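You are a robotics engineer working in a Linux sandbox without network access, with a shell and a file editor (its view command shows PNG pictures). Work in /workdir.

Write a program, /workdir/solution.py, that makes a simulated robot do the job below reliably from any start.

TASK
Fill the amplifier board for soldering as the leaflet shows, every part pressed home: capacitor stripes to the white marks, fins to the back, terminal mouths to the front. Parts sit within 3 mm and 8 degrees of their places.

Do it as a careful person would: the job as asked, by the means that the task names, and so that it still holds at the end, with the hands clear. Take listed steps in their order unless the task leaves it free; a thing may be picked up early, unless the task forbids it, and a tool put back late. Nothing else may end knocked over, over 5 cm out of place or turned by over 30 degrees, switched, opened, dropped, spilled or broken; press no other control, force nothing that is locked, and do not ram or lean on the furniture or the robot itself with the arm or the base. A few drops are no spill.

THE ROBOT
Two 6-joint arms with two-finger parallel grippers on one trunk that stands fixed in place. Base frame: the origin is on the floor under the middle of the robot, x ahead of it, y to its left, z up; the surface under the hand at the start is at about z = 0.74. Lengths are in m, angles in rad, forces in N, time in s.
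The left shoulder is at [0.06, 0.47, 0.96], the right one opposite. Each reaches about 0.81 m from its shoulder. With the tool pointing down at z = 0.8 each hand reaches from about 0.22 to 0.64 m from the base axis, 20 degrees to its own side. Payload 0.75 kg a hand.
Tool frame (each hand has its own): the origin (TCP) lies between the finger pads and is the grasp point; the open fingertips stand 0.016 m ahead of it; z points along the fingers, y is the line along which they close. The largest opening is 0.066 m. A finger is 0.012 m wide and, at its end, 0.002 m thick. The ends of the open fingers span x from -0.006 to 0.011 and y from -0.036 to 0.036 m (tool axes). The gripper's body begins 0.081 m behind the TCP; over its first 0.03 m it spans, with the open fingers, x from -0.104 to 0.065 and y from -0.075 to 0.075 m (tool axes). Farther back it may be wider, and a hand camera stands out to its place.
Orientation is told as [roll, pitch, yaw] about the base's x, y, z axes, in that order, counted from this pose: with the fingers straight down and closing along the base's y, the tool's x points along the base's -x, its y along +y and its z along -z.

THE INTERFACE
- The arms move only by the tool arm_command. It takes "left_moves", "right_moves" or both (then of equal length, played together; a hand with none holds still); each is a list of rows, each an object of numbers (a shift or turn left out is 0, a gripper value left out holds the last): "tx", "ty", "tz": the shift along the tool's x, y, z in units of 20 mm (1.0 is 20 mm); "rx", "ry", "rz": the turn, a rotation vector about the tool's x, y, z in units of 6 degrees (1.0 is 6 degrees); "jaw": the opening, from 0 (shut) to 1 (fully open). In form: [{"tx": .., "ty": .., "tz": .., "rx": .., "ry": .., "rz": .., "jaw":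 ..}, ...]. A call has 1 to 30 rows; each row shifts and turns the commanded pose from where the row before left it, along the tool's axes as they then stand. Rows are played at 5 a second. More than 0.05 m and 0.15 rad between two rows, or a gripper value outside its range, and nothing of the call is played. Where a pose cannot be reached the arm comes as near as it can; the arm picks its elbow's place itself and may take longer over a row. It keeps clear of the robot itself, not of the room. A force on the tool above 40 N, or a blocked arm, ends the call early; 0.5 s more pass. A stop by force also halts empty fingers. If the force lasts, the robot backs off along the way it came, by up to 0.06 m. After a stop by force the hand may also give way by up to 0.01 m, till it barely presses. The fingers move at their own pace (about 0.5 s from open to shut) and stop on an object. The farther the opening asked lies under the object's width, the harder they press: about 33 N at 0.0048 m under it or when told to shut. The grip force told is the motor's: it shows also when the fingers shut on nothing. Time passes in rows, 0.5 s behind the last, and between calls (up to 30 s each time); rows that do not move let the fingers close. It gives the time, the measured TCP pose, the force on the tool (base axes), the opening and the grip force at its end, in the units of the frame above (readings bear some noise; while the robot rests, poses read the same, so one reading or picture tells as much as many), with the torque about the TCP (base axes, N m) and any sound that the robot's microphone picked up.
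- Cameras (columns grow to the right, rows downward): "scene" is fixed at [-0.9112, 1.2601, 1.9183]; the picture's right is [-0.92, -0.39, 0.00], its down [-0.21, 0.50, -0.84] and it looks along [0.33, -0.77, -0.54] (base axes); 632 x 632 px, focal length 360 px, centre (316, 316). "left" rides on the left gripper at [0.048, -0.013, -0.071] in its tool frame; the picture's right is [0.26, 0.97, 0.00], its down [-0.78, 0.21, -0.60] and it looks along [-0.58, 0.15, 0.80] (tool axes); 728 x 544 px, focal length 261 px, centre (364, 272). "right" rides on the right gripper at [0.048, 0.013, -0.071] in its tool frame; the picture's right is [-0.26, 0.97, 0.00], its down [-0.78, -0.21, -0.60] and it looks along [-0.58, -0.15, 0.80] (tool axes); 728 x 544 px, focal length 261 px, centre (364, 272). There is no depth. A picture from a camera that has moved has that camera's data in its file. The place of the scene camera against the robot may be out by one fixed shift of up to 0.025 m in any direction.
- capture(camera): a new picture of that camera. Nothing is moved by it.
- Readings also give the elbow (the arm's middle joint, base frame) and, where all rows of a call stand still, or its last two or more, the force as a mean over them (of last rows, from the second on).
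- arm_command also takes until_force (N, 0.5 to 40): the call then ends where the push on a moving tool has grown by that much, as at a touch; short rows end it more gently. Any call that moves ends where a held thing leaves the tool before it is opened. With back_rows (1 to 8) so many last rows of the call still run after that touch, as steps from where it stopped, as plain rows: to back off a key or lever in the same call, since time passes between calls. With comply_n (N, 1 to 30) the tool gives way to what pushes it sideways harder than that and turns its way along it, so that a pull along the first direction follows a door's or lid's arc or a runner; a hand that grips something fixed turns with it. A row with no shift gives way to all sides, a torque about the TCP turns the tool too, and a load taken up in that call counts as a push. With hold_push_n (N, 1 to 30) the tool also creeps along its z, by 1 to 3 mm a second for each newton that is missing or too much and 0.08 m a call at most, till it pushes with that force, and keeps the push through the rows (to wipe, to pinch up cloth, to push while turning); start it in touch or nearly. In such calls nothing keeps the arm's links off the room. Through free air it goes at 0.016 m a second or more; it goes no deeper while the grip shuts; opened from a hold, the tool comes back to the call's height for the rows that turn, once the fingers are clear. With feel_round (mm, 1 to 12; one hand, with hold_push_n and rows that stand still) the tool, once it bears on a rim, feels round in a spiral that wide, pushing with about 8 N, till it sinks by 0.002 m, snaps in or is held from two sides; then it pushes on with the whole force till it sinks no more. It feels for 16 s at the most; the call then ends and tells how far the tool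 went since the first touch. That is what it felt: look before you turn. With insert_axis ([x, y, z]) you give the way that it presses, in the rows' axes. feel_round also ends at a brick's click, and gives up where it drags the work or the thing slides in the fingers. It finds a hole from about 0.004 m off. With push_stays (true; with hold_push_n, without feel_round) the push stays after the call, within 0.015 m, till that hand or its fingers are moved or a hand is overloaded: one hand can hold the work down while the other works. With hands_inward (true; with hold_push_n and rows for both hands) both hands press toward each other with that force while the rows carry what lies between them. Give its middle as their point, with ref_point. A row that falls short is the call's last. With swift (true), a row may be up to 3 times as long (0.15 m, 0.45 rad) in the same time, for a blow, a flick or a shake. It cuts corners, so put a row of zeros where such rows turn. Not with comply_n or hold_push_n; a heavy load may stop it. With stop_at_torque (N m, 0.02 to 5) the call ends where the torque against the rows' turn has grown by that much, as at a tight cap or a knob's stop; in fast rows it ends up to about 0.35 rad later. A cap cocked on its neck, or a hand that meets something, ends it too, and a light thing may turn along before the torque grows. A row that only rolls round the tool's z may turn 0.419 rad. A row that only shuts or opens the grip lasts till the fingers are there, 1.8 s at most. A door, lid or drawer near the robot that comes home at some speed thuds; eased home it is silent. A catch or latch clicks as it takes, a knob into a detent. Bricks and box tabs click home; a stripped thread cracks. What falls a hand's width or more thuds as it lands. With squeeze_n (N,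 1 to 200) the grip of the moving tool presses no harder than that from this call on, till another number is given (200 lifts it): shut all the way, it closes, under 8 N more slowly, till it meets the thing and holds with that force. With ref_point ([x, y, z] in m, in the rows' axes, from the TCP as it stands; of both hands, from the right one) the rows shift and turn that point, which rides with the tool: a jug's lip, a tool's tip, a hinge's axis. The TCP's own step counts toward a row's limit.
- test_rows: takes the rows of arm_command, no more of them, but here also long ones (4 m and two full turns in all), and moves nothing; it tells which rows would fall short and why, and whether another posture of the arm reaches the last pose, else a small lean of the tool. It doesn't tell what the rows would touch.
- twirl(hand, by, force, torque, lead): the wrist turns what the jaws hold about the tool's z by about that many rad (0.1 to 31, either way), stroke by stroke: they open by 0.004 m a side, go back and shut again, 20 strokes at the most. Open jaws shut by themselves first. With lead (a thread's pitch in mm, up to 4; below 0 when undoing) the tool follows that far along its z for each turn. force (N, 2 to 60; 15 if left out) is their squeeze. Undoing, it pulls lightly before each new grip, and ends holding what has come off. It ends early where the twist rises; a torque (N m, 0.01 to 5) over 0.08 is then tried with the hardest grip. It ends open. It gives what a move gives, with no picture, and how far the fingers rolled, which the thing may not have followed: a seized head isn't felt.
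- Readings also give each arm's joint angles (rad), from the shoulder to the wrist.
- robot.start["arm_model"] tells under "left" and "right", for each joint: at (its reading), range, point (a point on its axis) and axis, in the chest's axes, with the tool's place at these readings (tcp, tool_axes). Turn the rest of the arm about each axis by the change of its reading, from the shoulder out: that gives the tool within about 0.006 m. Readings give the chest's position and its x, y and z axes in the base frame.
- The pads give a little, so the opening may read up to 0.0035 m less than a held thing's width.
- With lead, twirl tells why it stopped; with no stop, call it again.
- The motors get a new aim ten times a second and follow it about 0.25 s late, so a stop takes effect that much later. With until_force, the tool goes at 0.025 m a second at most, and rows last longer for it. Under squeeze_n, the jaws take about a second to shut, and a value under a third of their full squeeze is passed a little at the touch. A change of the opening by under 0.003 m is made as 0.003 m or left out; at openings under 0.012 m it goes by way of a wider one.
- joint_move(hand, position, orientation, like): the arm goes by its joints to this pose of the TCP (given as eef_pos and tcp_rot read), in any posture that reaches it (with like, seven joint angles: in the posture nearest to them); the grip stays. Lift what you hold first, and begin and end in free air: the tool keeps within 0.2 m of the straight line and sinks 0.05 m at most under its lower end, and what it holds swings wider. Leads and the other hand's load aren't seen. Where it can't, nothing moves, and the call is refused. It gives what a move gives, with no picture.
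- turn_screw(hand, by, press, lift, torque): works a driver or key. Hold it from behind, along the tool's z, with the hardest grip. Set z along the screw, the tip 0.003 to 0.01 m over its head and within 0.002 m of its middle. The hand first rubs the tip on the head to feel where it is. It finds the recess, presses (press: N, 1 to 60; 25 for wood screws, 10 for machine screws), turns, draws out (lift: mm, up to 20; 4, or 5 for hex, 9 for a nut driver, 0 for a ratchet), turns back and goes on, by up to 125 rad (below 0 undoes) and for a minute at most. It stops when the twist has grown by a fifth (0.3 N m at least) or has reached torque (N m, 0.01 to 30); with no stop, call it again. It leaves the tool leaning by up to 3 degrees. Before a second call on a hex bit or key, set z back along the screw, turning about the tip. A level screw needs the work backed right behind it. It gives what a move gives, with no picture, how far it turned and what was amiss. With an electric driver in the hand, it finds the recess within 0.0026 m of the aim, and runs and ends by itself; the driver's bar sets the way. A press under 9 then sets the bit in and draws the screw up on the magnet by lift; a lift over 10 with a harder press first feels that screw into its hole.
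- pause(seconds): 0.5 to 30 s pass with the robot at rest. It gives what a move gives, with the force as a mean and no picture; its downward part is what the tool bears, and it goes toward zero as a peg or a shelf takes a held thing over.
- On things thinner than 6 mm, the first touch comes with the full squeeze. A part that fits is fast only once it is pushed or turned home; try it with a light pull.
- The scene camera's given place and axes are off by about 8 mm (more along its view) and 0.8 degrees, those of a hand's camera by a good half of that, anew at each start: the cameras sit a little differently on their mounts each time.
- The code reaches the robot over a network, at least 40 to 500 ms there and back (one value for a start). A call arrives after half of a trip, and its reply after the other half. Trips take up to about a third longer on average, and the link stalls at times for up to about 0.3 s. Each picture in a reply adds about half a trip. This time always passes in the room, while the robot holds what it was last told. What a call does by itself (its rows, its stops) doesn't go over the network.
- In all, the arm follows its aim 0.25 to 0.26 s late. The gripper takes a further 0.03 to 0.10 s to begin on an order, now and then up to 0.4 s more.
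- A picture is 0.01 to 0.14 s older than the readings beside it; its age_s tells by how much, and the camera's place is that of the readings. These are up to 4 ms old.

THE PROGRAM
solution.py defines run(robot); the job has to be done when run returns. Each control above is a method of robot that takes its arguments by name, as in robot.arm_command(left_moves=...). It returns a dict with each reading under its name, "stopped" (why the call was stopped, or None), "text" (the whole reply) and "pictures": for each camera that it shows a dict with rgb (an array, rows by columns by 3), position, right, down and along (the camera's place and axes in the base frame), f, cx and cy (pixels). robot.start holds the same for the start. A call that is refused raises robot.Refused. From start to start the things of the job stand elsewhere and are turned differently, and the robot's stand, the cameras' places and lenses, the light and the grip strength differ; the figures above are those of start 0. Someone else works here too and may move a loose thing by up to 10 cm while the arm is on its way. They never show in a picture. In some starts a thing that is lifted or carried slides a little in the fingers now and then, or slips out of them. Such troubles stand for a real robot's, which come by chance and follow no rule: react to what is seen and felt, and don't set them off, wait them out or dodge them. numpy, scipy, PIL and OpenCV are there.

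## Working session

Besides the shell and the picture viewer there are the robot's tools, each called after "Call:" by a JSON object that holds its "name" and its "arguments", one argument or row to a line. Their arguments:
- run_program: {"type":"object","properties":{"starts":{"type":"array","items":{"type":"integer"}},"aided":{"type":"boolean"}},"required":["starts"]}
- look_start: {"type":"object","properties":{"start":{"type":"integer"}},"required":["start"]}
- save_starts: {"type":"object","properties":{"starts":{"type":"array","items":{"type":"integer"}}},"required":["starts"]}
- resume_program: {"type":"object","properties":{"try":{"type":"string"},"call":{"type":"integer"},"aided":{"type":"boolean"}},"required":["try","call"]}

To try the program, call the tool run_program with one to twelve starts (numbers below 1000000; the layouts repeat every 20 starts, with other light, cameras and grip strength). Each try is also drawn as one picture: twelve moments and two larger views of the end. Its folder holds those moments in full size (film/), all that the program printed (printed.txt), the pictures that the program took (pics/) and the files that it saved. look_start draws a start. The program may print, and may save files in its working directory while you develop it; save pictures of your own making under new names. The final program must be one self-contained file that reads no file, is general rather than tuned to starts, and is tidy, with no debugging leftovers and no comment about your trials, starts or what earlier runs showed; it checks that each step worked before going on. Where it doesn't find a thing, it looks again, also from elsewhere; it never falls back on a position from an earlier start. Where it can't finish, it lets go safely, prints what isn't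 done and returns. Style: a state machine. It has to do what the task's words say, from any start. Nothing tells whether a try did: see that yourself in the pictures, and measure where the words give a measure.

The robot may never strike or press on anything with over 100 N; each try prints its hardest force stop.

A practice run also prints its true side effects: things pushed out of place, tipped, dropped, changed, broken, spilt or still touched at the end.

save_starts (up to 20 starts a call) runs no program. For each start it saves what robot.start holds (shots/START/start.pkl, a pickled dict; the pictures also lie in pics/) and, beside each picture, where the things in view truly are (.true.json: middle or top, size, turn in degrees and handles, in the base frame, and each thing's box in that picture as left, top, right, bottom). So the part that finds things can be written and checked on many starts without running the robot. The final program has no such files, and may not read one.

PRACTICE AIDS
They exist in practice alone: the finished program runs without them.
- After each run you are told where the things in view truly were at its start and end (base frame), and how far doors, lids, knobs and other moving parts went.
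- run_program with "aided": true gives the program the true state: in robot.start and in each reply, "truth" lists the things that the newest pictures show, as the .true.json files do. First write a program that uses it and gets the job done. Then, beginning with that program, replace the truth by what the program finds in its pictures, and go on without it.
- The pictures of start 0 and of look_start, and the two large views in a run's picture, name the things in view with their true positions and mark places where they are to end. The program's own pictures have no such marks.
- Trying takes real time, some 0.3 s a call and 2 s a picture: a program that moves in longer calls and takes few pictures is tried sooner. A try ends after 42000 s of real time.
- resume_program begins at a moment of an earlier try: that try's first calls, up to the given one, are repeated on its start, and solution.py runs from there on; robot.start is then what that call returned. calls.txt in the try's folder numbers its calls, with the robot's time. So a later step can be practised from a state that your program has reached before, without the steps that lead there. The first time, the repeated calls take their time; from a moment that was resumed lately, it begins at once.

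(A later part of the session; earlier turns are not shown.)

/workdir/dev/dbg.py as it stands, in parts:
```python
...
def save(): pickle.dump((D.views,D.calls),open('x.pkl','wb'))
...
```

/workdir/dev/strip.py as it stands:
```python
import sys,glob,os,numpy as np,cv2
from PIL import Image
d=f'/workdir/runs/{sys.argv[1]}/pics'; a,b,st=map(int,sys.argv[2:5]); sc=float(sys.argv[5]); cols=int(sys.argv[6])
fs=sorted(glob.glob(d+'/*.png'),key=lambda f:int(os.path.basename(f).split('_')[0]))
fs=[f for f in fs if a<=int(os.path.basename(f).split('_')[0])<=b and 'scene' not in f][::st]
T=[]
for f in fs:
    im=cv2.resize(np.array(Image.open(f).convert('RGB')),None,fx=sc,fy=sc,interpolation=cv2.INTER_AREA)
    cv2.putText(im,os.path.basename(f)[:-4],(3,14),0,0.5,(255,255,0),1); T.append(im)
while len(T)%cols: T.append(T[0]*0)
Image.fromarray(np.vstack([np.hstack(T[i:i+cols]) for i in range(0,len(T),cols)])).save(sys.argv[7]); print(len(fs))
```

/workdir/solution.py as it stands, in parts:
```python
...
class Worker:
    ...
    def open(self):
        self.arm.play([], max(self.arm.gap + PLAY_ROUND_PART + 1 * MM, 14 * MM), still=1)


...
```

View /tmp/m1.png

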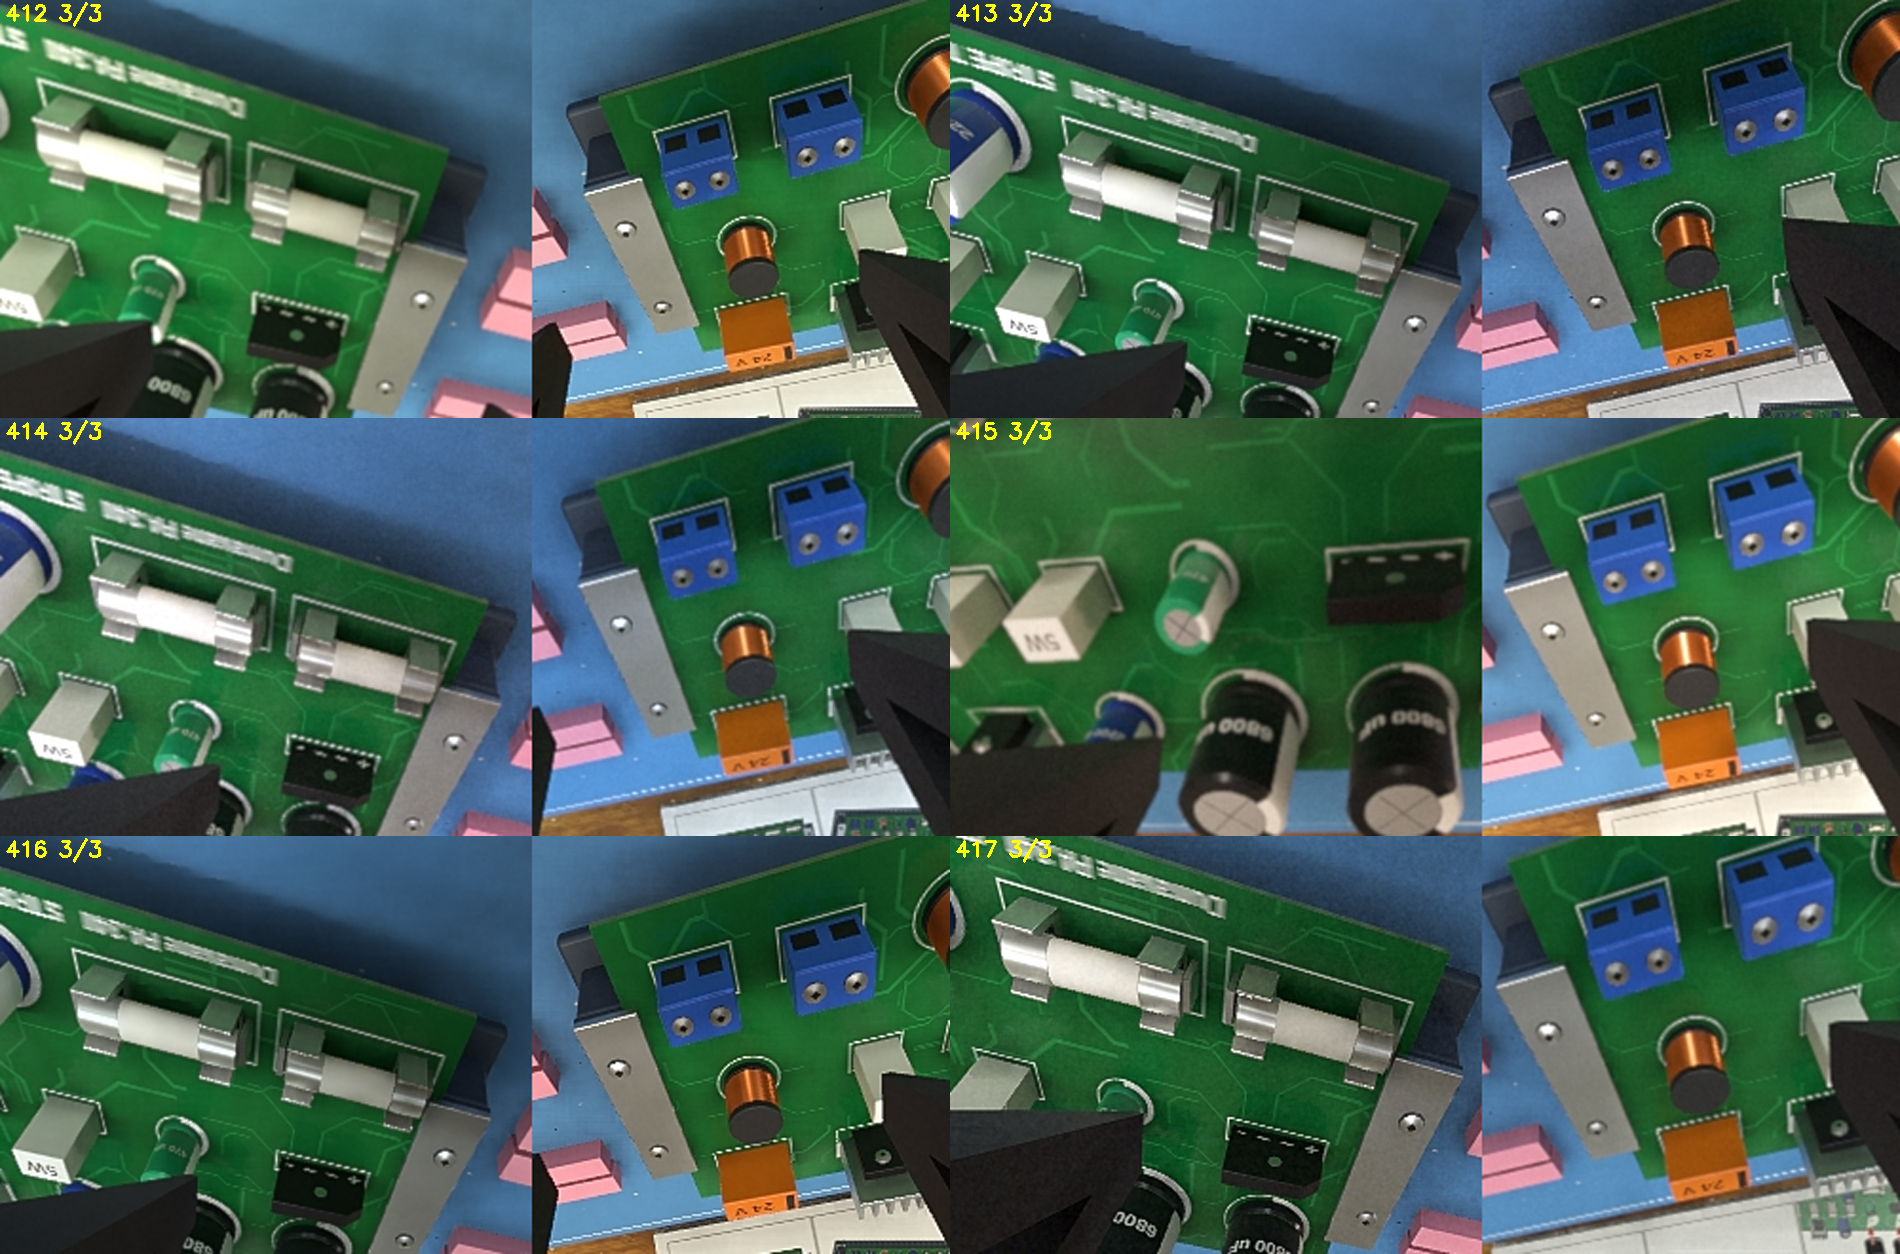

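View /tmp/m2.png

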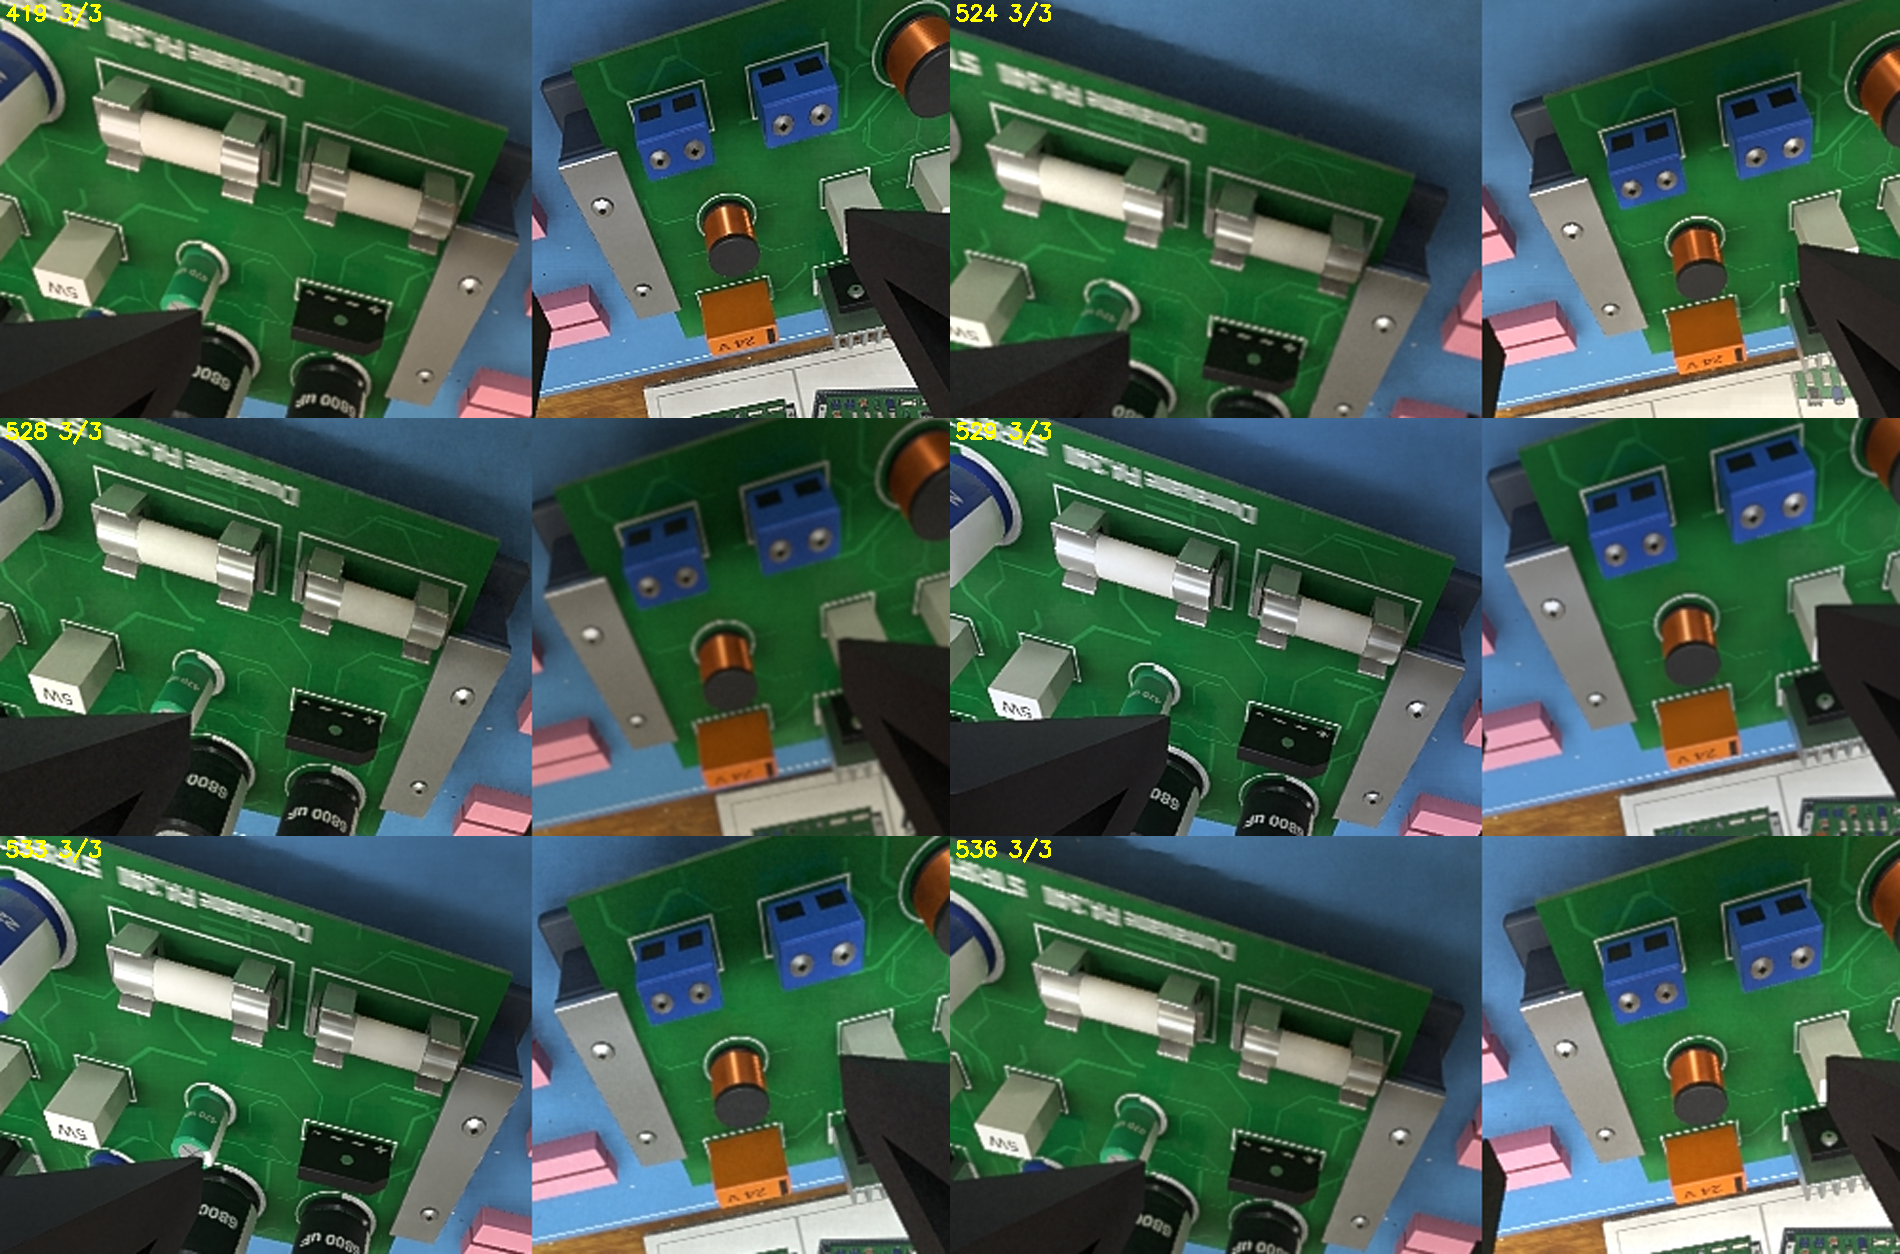

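```bash
cd /workdir/dev; ls ../runs/038_start415/pics | grep png | sort -n | tail -9 | tr '\n' ' '; ls ../runs/038_start413/pics | grep png | sort -n | tail -32 | tr '\n' ' '; ./py strip.py 038_start415 1138 1300 1 0.8 3 /tmp/m1.png; ./py strip.py 038_start413 30 420 1 0.36 7 /tmp/m2.png
```

```text
1126_left.png 1143_left.png 1145_left.png 1147_left.png 1149_left.png 1152_right.png 1154_right.png 1156_right.png 1159_left.png 1434_left.png 1436_left.png 1471_left.png 1472_left.png 1474_left.png 1476_left.png 1478_left.png 1481_right.png 1483_right.png 1485_right.png 1488_left.png 1490_left.png 1505_left.png 1510_left.png 1518_left.png 1519_left.png 1521_left.png 1523_left.png 1538_left.png 1540_left.png 1567_left.png 1569_left.png 1598_left.png 1601_left.png 1603_left.png 1622_left.png 1624_left.png 1626_left.png 1628_left.png 1631_right.png 1633_right.png 1635_right.png 8
59
```

View /tmp/m1.png

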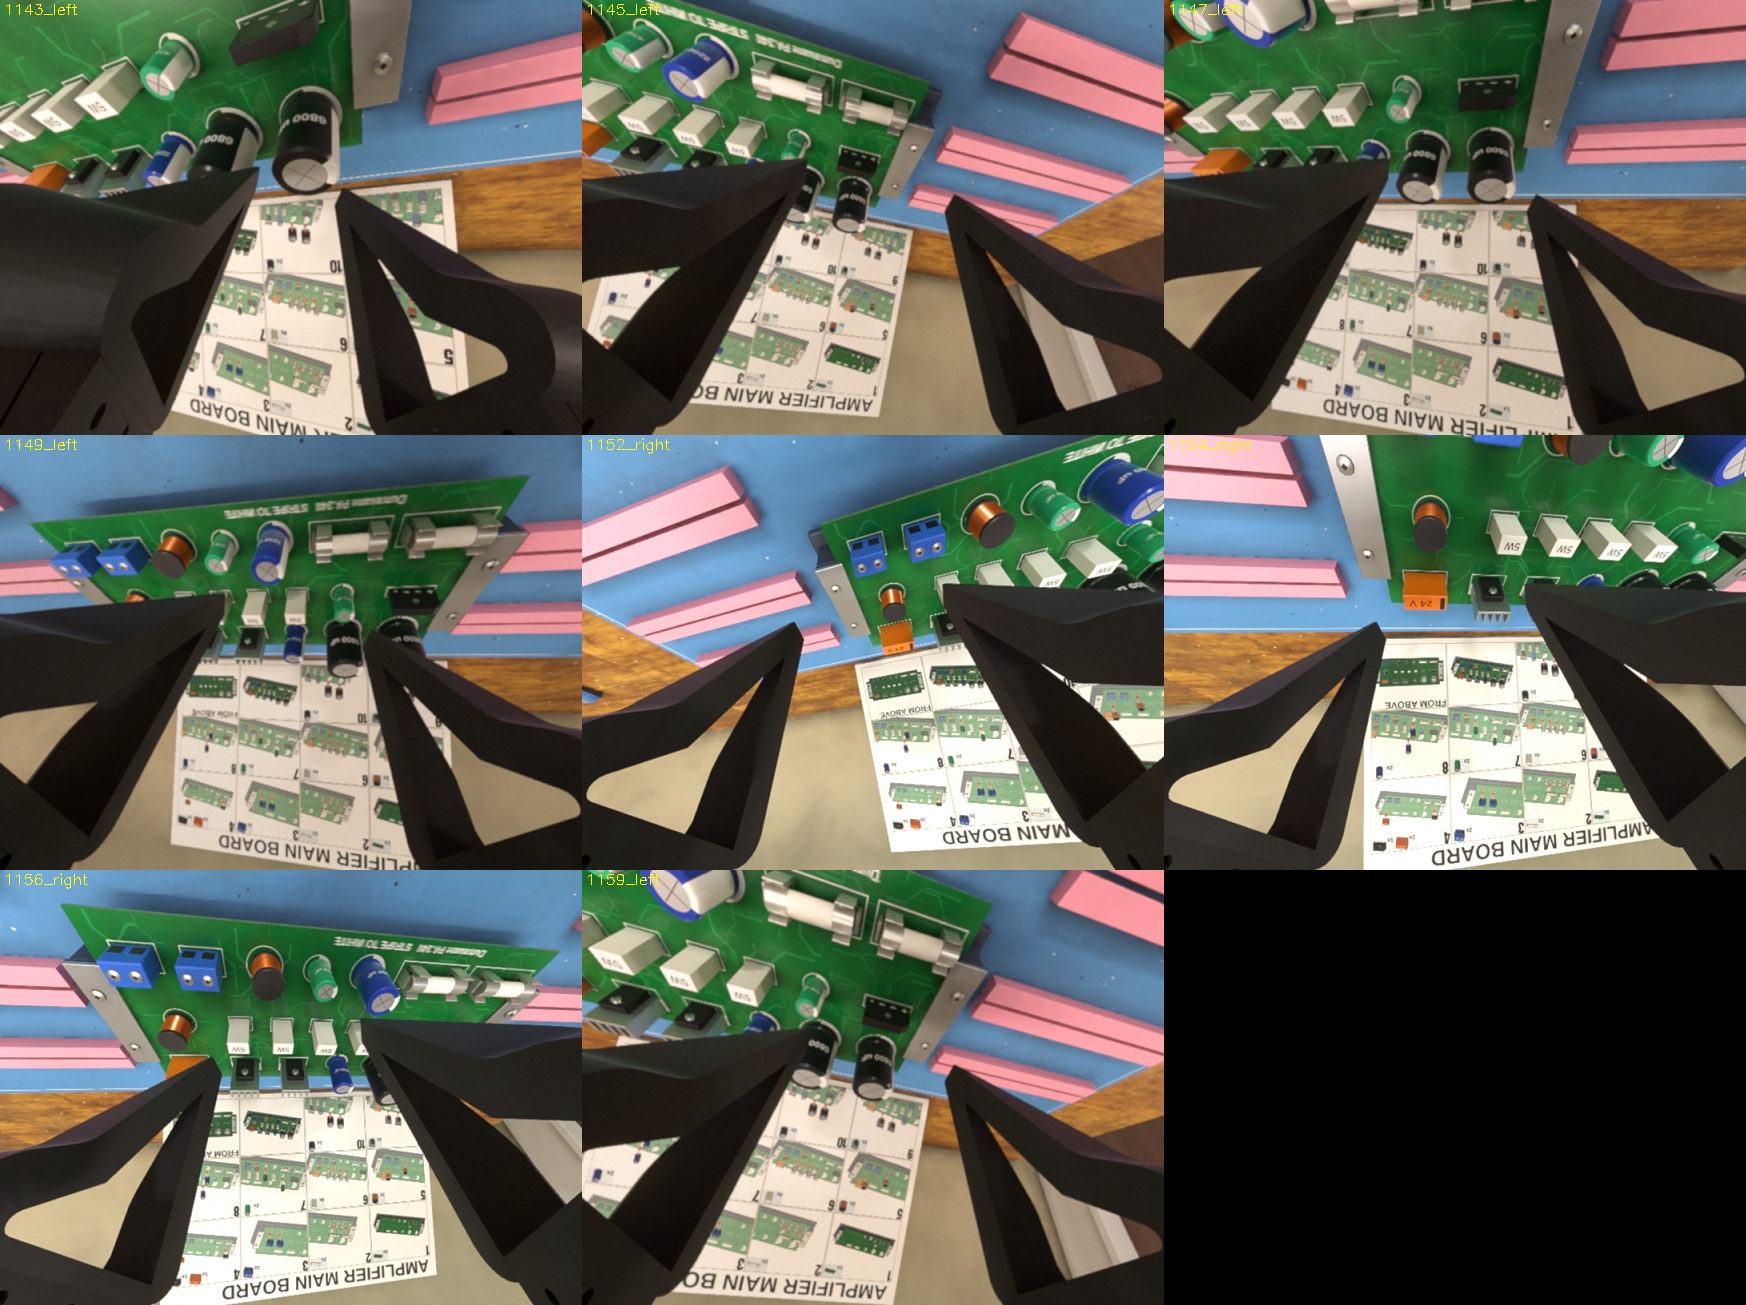

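View /tmp/m2.png

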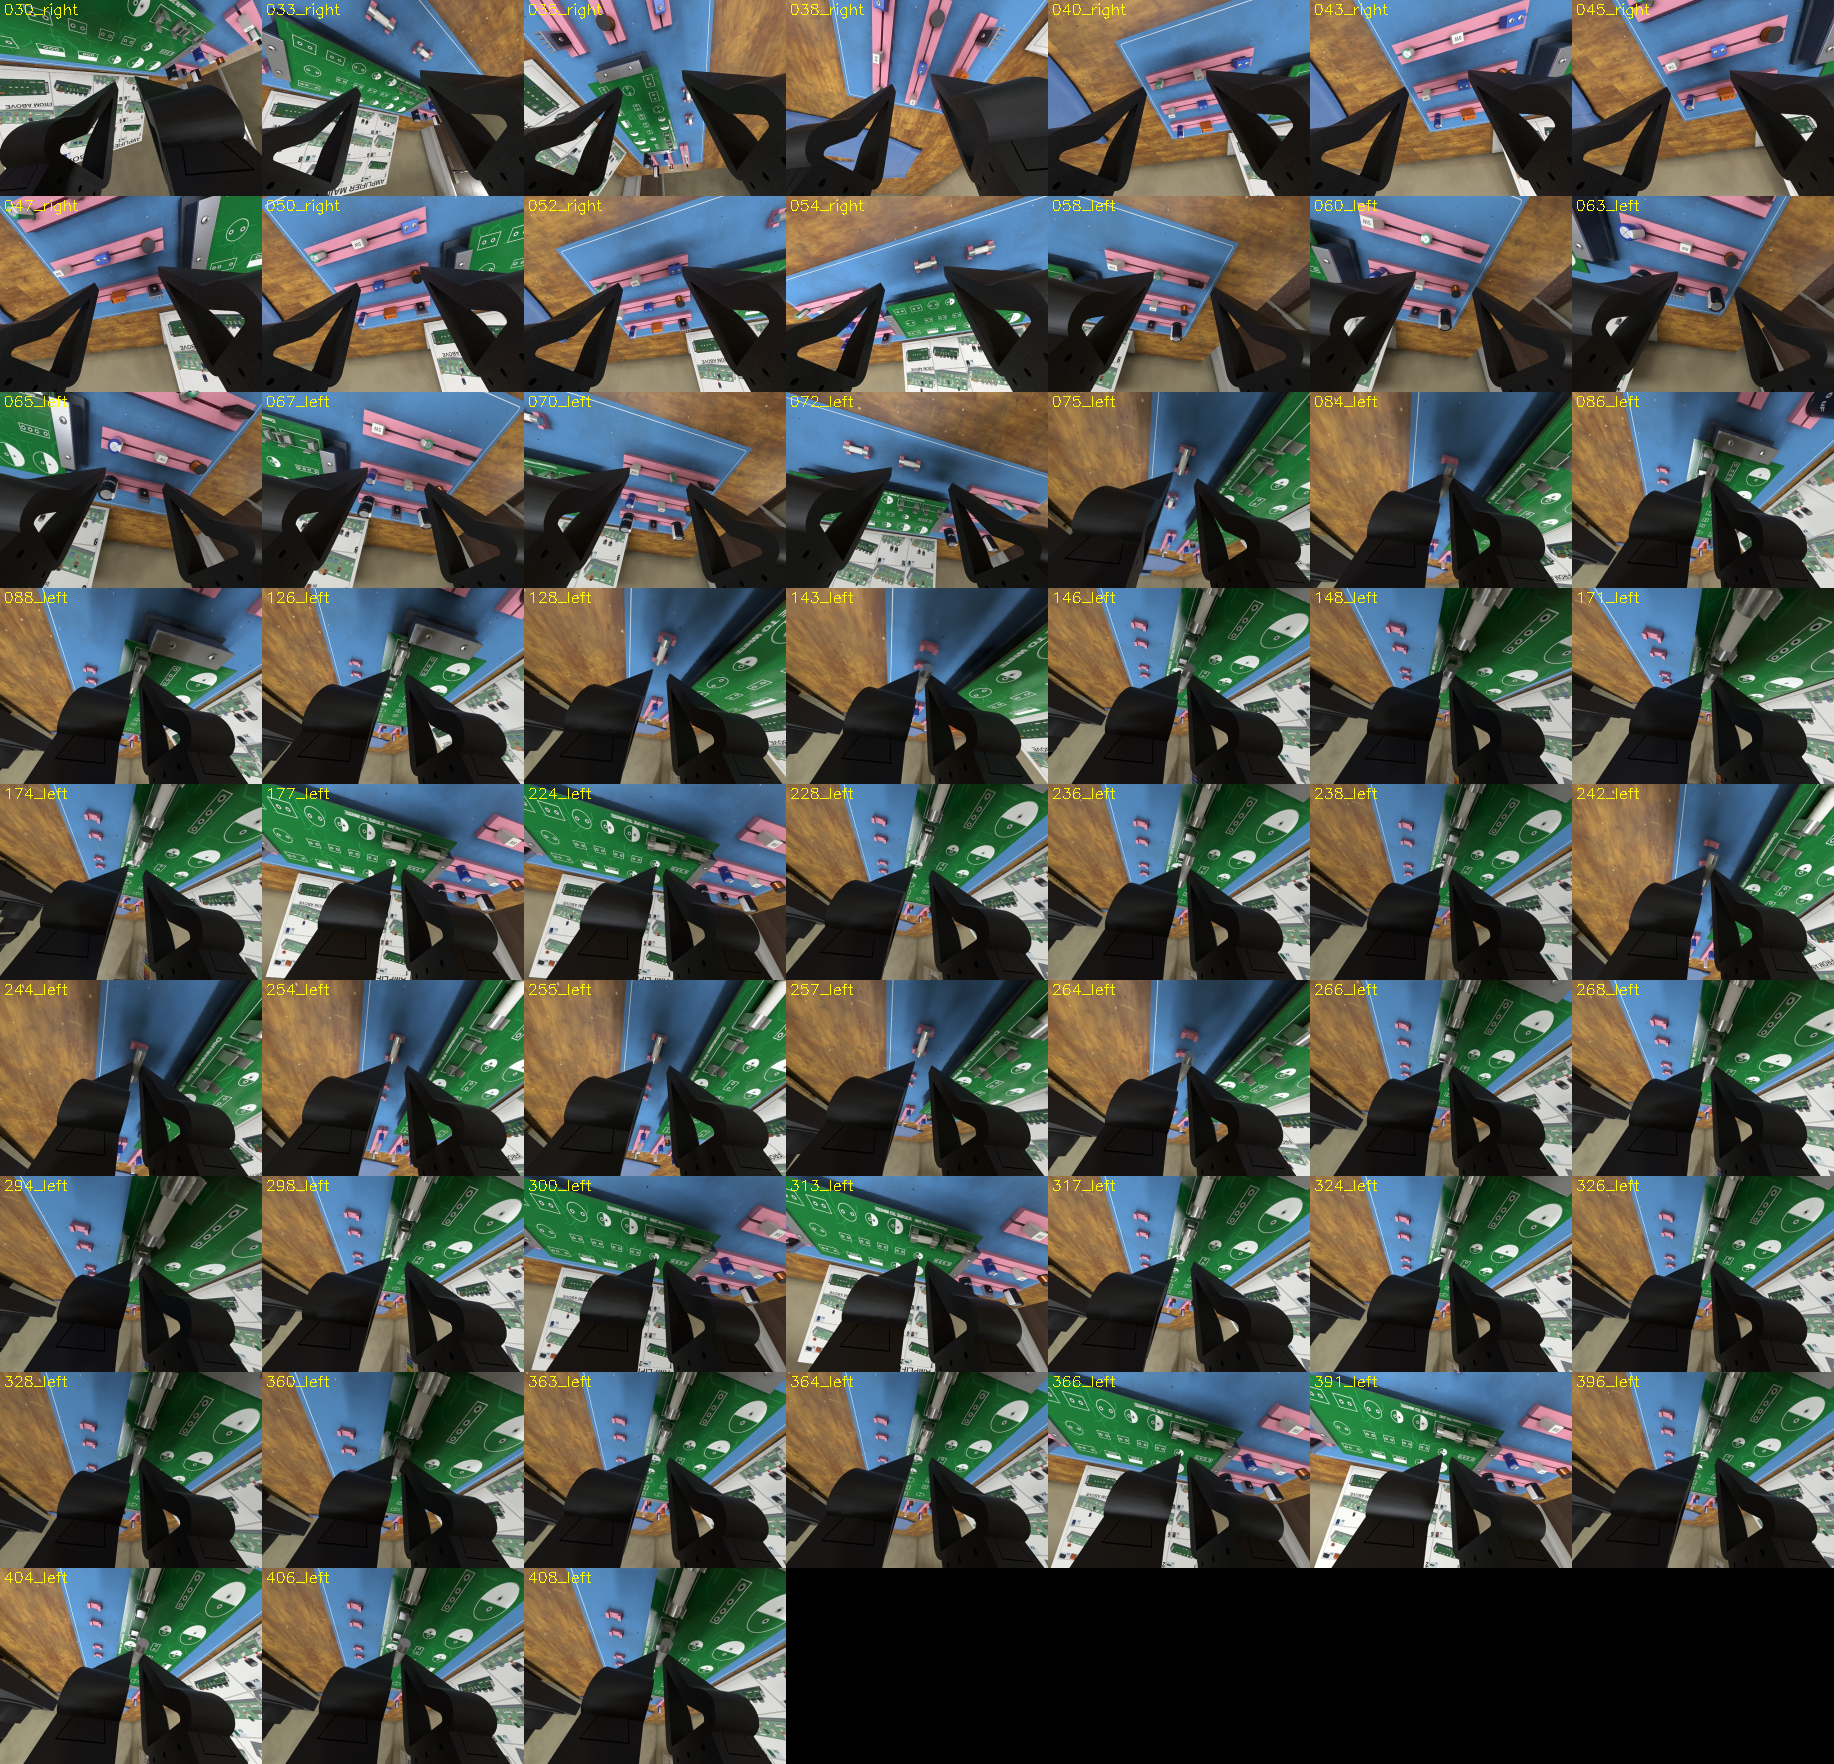

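```bash
cd /workdir/dev; ls ../runs/038_start413/pics | grep png | sort -n | awk -F_ '$1>400 && $1<480' | tr '\n' ' '; cat > fc.py <<'EOF'
import sys,numpy as np,cv2
from PIL import Image
d='/workdir/runs/038_start413/pics/'
T=[]
for n in (177,224,300,313,366,391):
    im=np.array(Image.open(d+f'{n}_left.png').convert('RGB'))[110:240,310:510]
    im=cv2.resize(im,None,fx=4.4,fy=4.4,interpolation=cv2.INTER_CUBIC); im=np.clip(im*1.3,0,255).astype(np.uint8)
    cv2.putText(im,str(n),(5,20),0,0.7,(255,255,0),2); T.append(im)
Image.fromarray(np.vstack([np.hstack(T[i:i+2]) for i in range(0,6,2)])).save('/tmp/m1.png')
EOF
./py fc.py; grep -n "FUSE" ../solution.py; grep -n "^class Job" -A75 ../solution.py
```

```text
404_left.png 406_left.png 408_left.png 429_left.png 431_left.png 459_left.png 461_left.png 479:FUSE = Kind("fuse", (), [Roll(4.95, 9.6, 18.8, 5), Roll(4.95, -18.8, -9.6, 5), Roll(4.75, -9.6, 9.6, 5)], polar=False,
508:    ((FUSE, -43, 113), (FUSE, -43, 62)),
518:FUSE_SEAT = mm(0, 0.25, 4.5)     # where a fuse lies in its clips, from the middle of their print
523:    boxes = {FUSE: (17.7, 45.7), TERMINAL: (15.6, 22.5), RELAY: (15.7, 31.6), RECTIFIER: (8.6, 32.5),
1284:        found = [self.scan(views, mm(x, y, Tray.CRADLE_SEAT), [FUSE]) for x, y in Tray.CRADLES if y * side > 0]
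1444:    if best and kind is not FUSE:       # its marks and its pins tell the turns apart in which it looks much the same
1453:    roll = np.arctan2(best.frame[2, 0], best.frame[2, 2]) * (kind is FUSE)        # any side of a fuse can be its top
1501:    if kind is FUSE:        # so that the leaning fingers stand midway between the clips
1520:    heights = [kind.middle[2]] if kind is FUSE else np.linspace(7 * MM, kind.height - 5 * MM, 3)
1523:    if kind is FUSE:        # the hold by its ends
1559:        seat = pose(mm(x, y, 0) + FUSE_SEAT * (kind is FUSE))
1562:        self.doubt = CLIPPED if kind is FUSE else LEANING
1658:        spots = [mm(x, y, Tray.CRADLE_SEAT) for x, y in Tray.CRADLES] if kind is FUSE else Tray.spots
1672:        spots = [] if kind is FUSE else sorted(Tray.spots, key=lambda spot: 3 * abs(spot[0]) - abs(spot[1]))
1681:        grips = [Grip(grip.tool, grip.width, grip.cost + 2.5 * max(9 - grip.lean, 0) * (kind is not FUSE),
1682:                      grip.firmness) for grip in upright_grips(kind) if grip.lean > -4 or kind is not FUSE]
2242:        in_slot = (kind is not FUSE and where[2, 2] > np.cos(5 * DEG)
2344:        if errand.part.kind is FUSE and errand.fixture is self.scene.board:
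2354:        tight = errand.fixture is self.scene.board and errand.part.kind is not FUSE
2378:        for low_enough in mm(2.5, 2.5, 3, 3.5, 4) * (2 if lying or part.kind is FUSE else 1):
2394:        if errand.part.kind is not FUSE:
2409:        return State.SLIDE if errand.part.kind is FUSE else State.PRESS
2418:        self.worker.slide(self.landing(), way * (FUSE.landings[errand.landings, 0] + 1 * MM))
2419:        middle = apply(part.where, FUSE.middle)
2426:        part.give(errand.arm, pose(middle - FUSE.middle, goal[:3, :3]))       # it will swing level
2442:            if gave_way and (seen_in or part.kind is FUSE or worker.sticks()):
2472:        if part.kind is FUSE:
2502:            if part.kind is FUSE:       # it has to be lifted off an end stop
2122:class Job:
2123-    """The state machine. Each state is the method of its name and returns the next state."""
2124-    TRIES = 8           # failures after which a place is left as it is
2125-    PATIENCE = 25       # troubles without progress after which the job is given up
2126-    STARTED = 4.2 * MM  # a part that stands no higher over its seat has its pins in the holes
2127-    GRIP_FORCES, PUSH_FORCES = (5, 10, 14, 18, 22, 26), (5, 10, 15, 19, 23, 26, 29, 32)
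2128-    # The left hand's lookouts in a search, as x, y and z on the tray, heading and lean; the right hand mirrors them.
2129-    OVER_TRAY = ((-230, 320, 130, 0, 0), (-120, 340, 130, 10, 0), (-10, 340, 130, 10, 10), (60, 260, 130, -10, 25),
2130-                 (-50, 230, 130, -20, 0), (-150, 190, 130, 0, 0), (-230, 120, 130, -10, 0), (-140, 70, 130, -10, 0),
2131-                 (-30, 110, 160, -20, 10), (20, 20, 160, -30, 25), (70, 190, 140, -75, 15))
2132-    OVER_BENCH = ((150, 400, 130, 0, 30), (150, 520, 130, 0, 30), (130, 660, 130, 15, 30), (20, 540, 130, 10, 10),
2133-                  (0, 680, 130, 20, 10), (-110, 540, 130, 10, 0), (-130, 680, 130, 30, 0), (-230, 520, 130, 10, 0))
2134-
2135-    def __init__(self, robot):
2136-        self.scene = Scene(robot)
2137-        self.workers = [Worker(self.scene, arm) for arm in self.scene.arms]
2138-        self.places = [Place(*place) for step in LEAFLET for place in step]
2139-        self.place, self.worker, self.errand = self.places[0], self.workers[0], None
2140-        self.missing = []  # the parts that are still to be searched for, as their kinds and their last known places
2141-        self.stocktakes = self.inspections = self.troubles = 0
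2142-
2143-    def run(self):
2144-        state = State.SURVEY
2145-        while state is not State.DONE:
2146-            try:
2147-                state = getattr(self, state.name.lower())()
2148-            except (Trouble, self.scene.robot.Refused, np.linalg.LinAlgError) as trouble:
2149-                print(f"{state.name.lower()}: {trouble}")
2150-                state = self.after_trouble(state)
2151-        left = [place.kind.name for place in self.places if not place.home]
2152-        print(f"Not pressed home: {', '.join(left)}." if left else "All parts are pressed home.")
2153-
2154-    def after_trouble(self, state):
2155-        self.troubles += 1
2156-        self.place.failures += state is not State.INSPECT
2157-        if state is State.FINISH:
2158-            return State.DONE
2159-        if self.troubles < self.PATIENCE and state is not State.SURVEY:
2160-            return State.RECOVER
2161-        return State.LAY_DOWN if self.worker.held and state is not State.LAY_DOWN else State.FINISH
2162-
2163-    def use(self, arm):
2164-        """Make this arm the one at work; the other one stands by."""
2165-        for worker in self.workers:
2166-            if worker.arm is not arm:
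2167-                worker.stand_by()
2168-        self.worker = self.workers[self.scene.arms.index(arm)]
2169-        return self.worker
2170-
2171-    def arms_from(self, point):
2172-        """Both arms, the one nearer to a point first."""
2173-        return sorted(self.scene.arms, key=lambda arm: np.linalg.norm(arm.shoulder - point))
2174-
2175-    def loose_parts(self, kind):
2176-        seated = [place.part for place in self.places]
2177-        return [part for part in self.scene.parts if part.kind is kind and part not in seated]
2178-
2179-    def open_places(self):
2180-        return [place for place in self.places if not place.home and place.failures < self.TRIES]
2181-
2182-    def forget(self, part):
2183-        """A part isn't where it was thought to be."""
2184-        self.scene.parts.remove(part)
2185-        self.missing.append((part.kind, part.where[:3, 3]))
2186-        for place in self.places:
2187-            if place.part is part:
2188-                place.part, place.home = None, False
2189-
2190-    # finding things
2191-
2192-    def survey(self):
2193-        scene = self.scene
2194-        for arm in scene.arms:
2195-            worker, side = self.use(arm), arm.side
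2196-            worker.find_fixtures()
2197-            for x, y, z, heading, lean, opening in ((-15, 200, 150, 0, 10, 66), (-45, 100, 120, -25, 20, 40),
```

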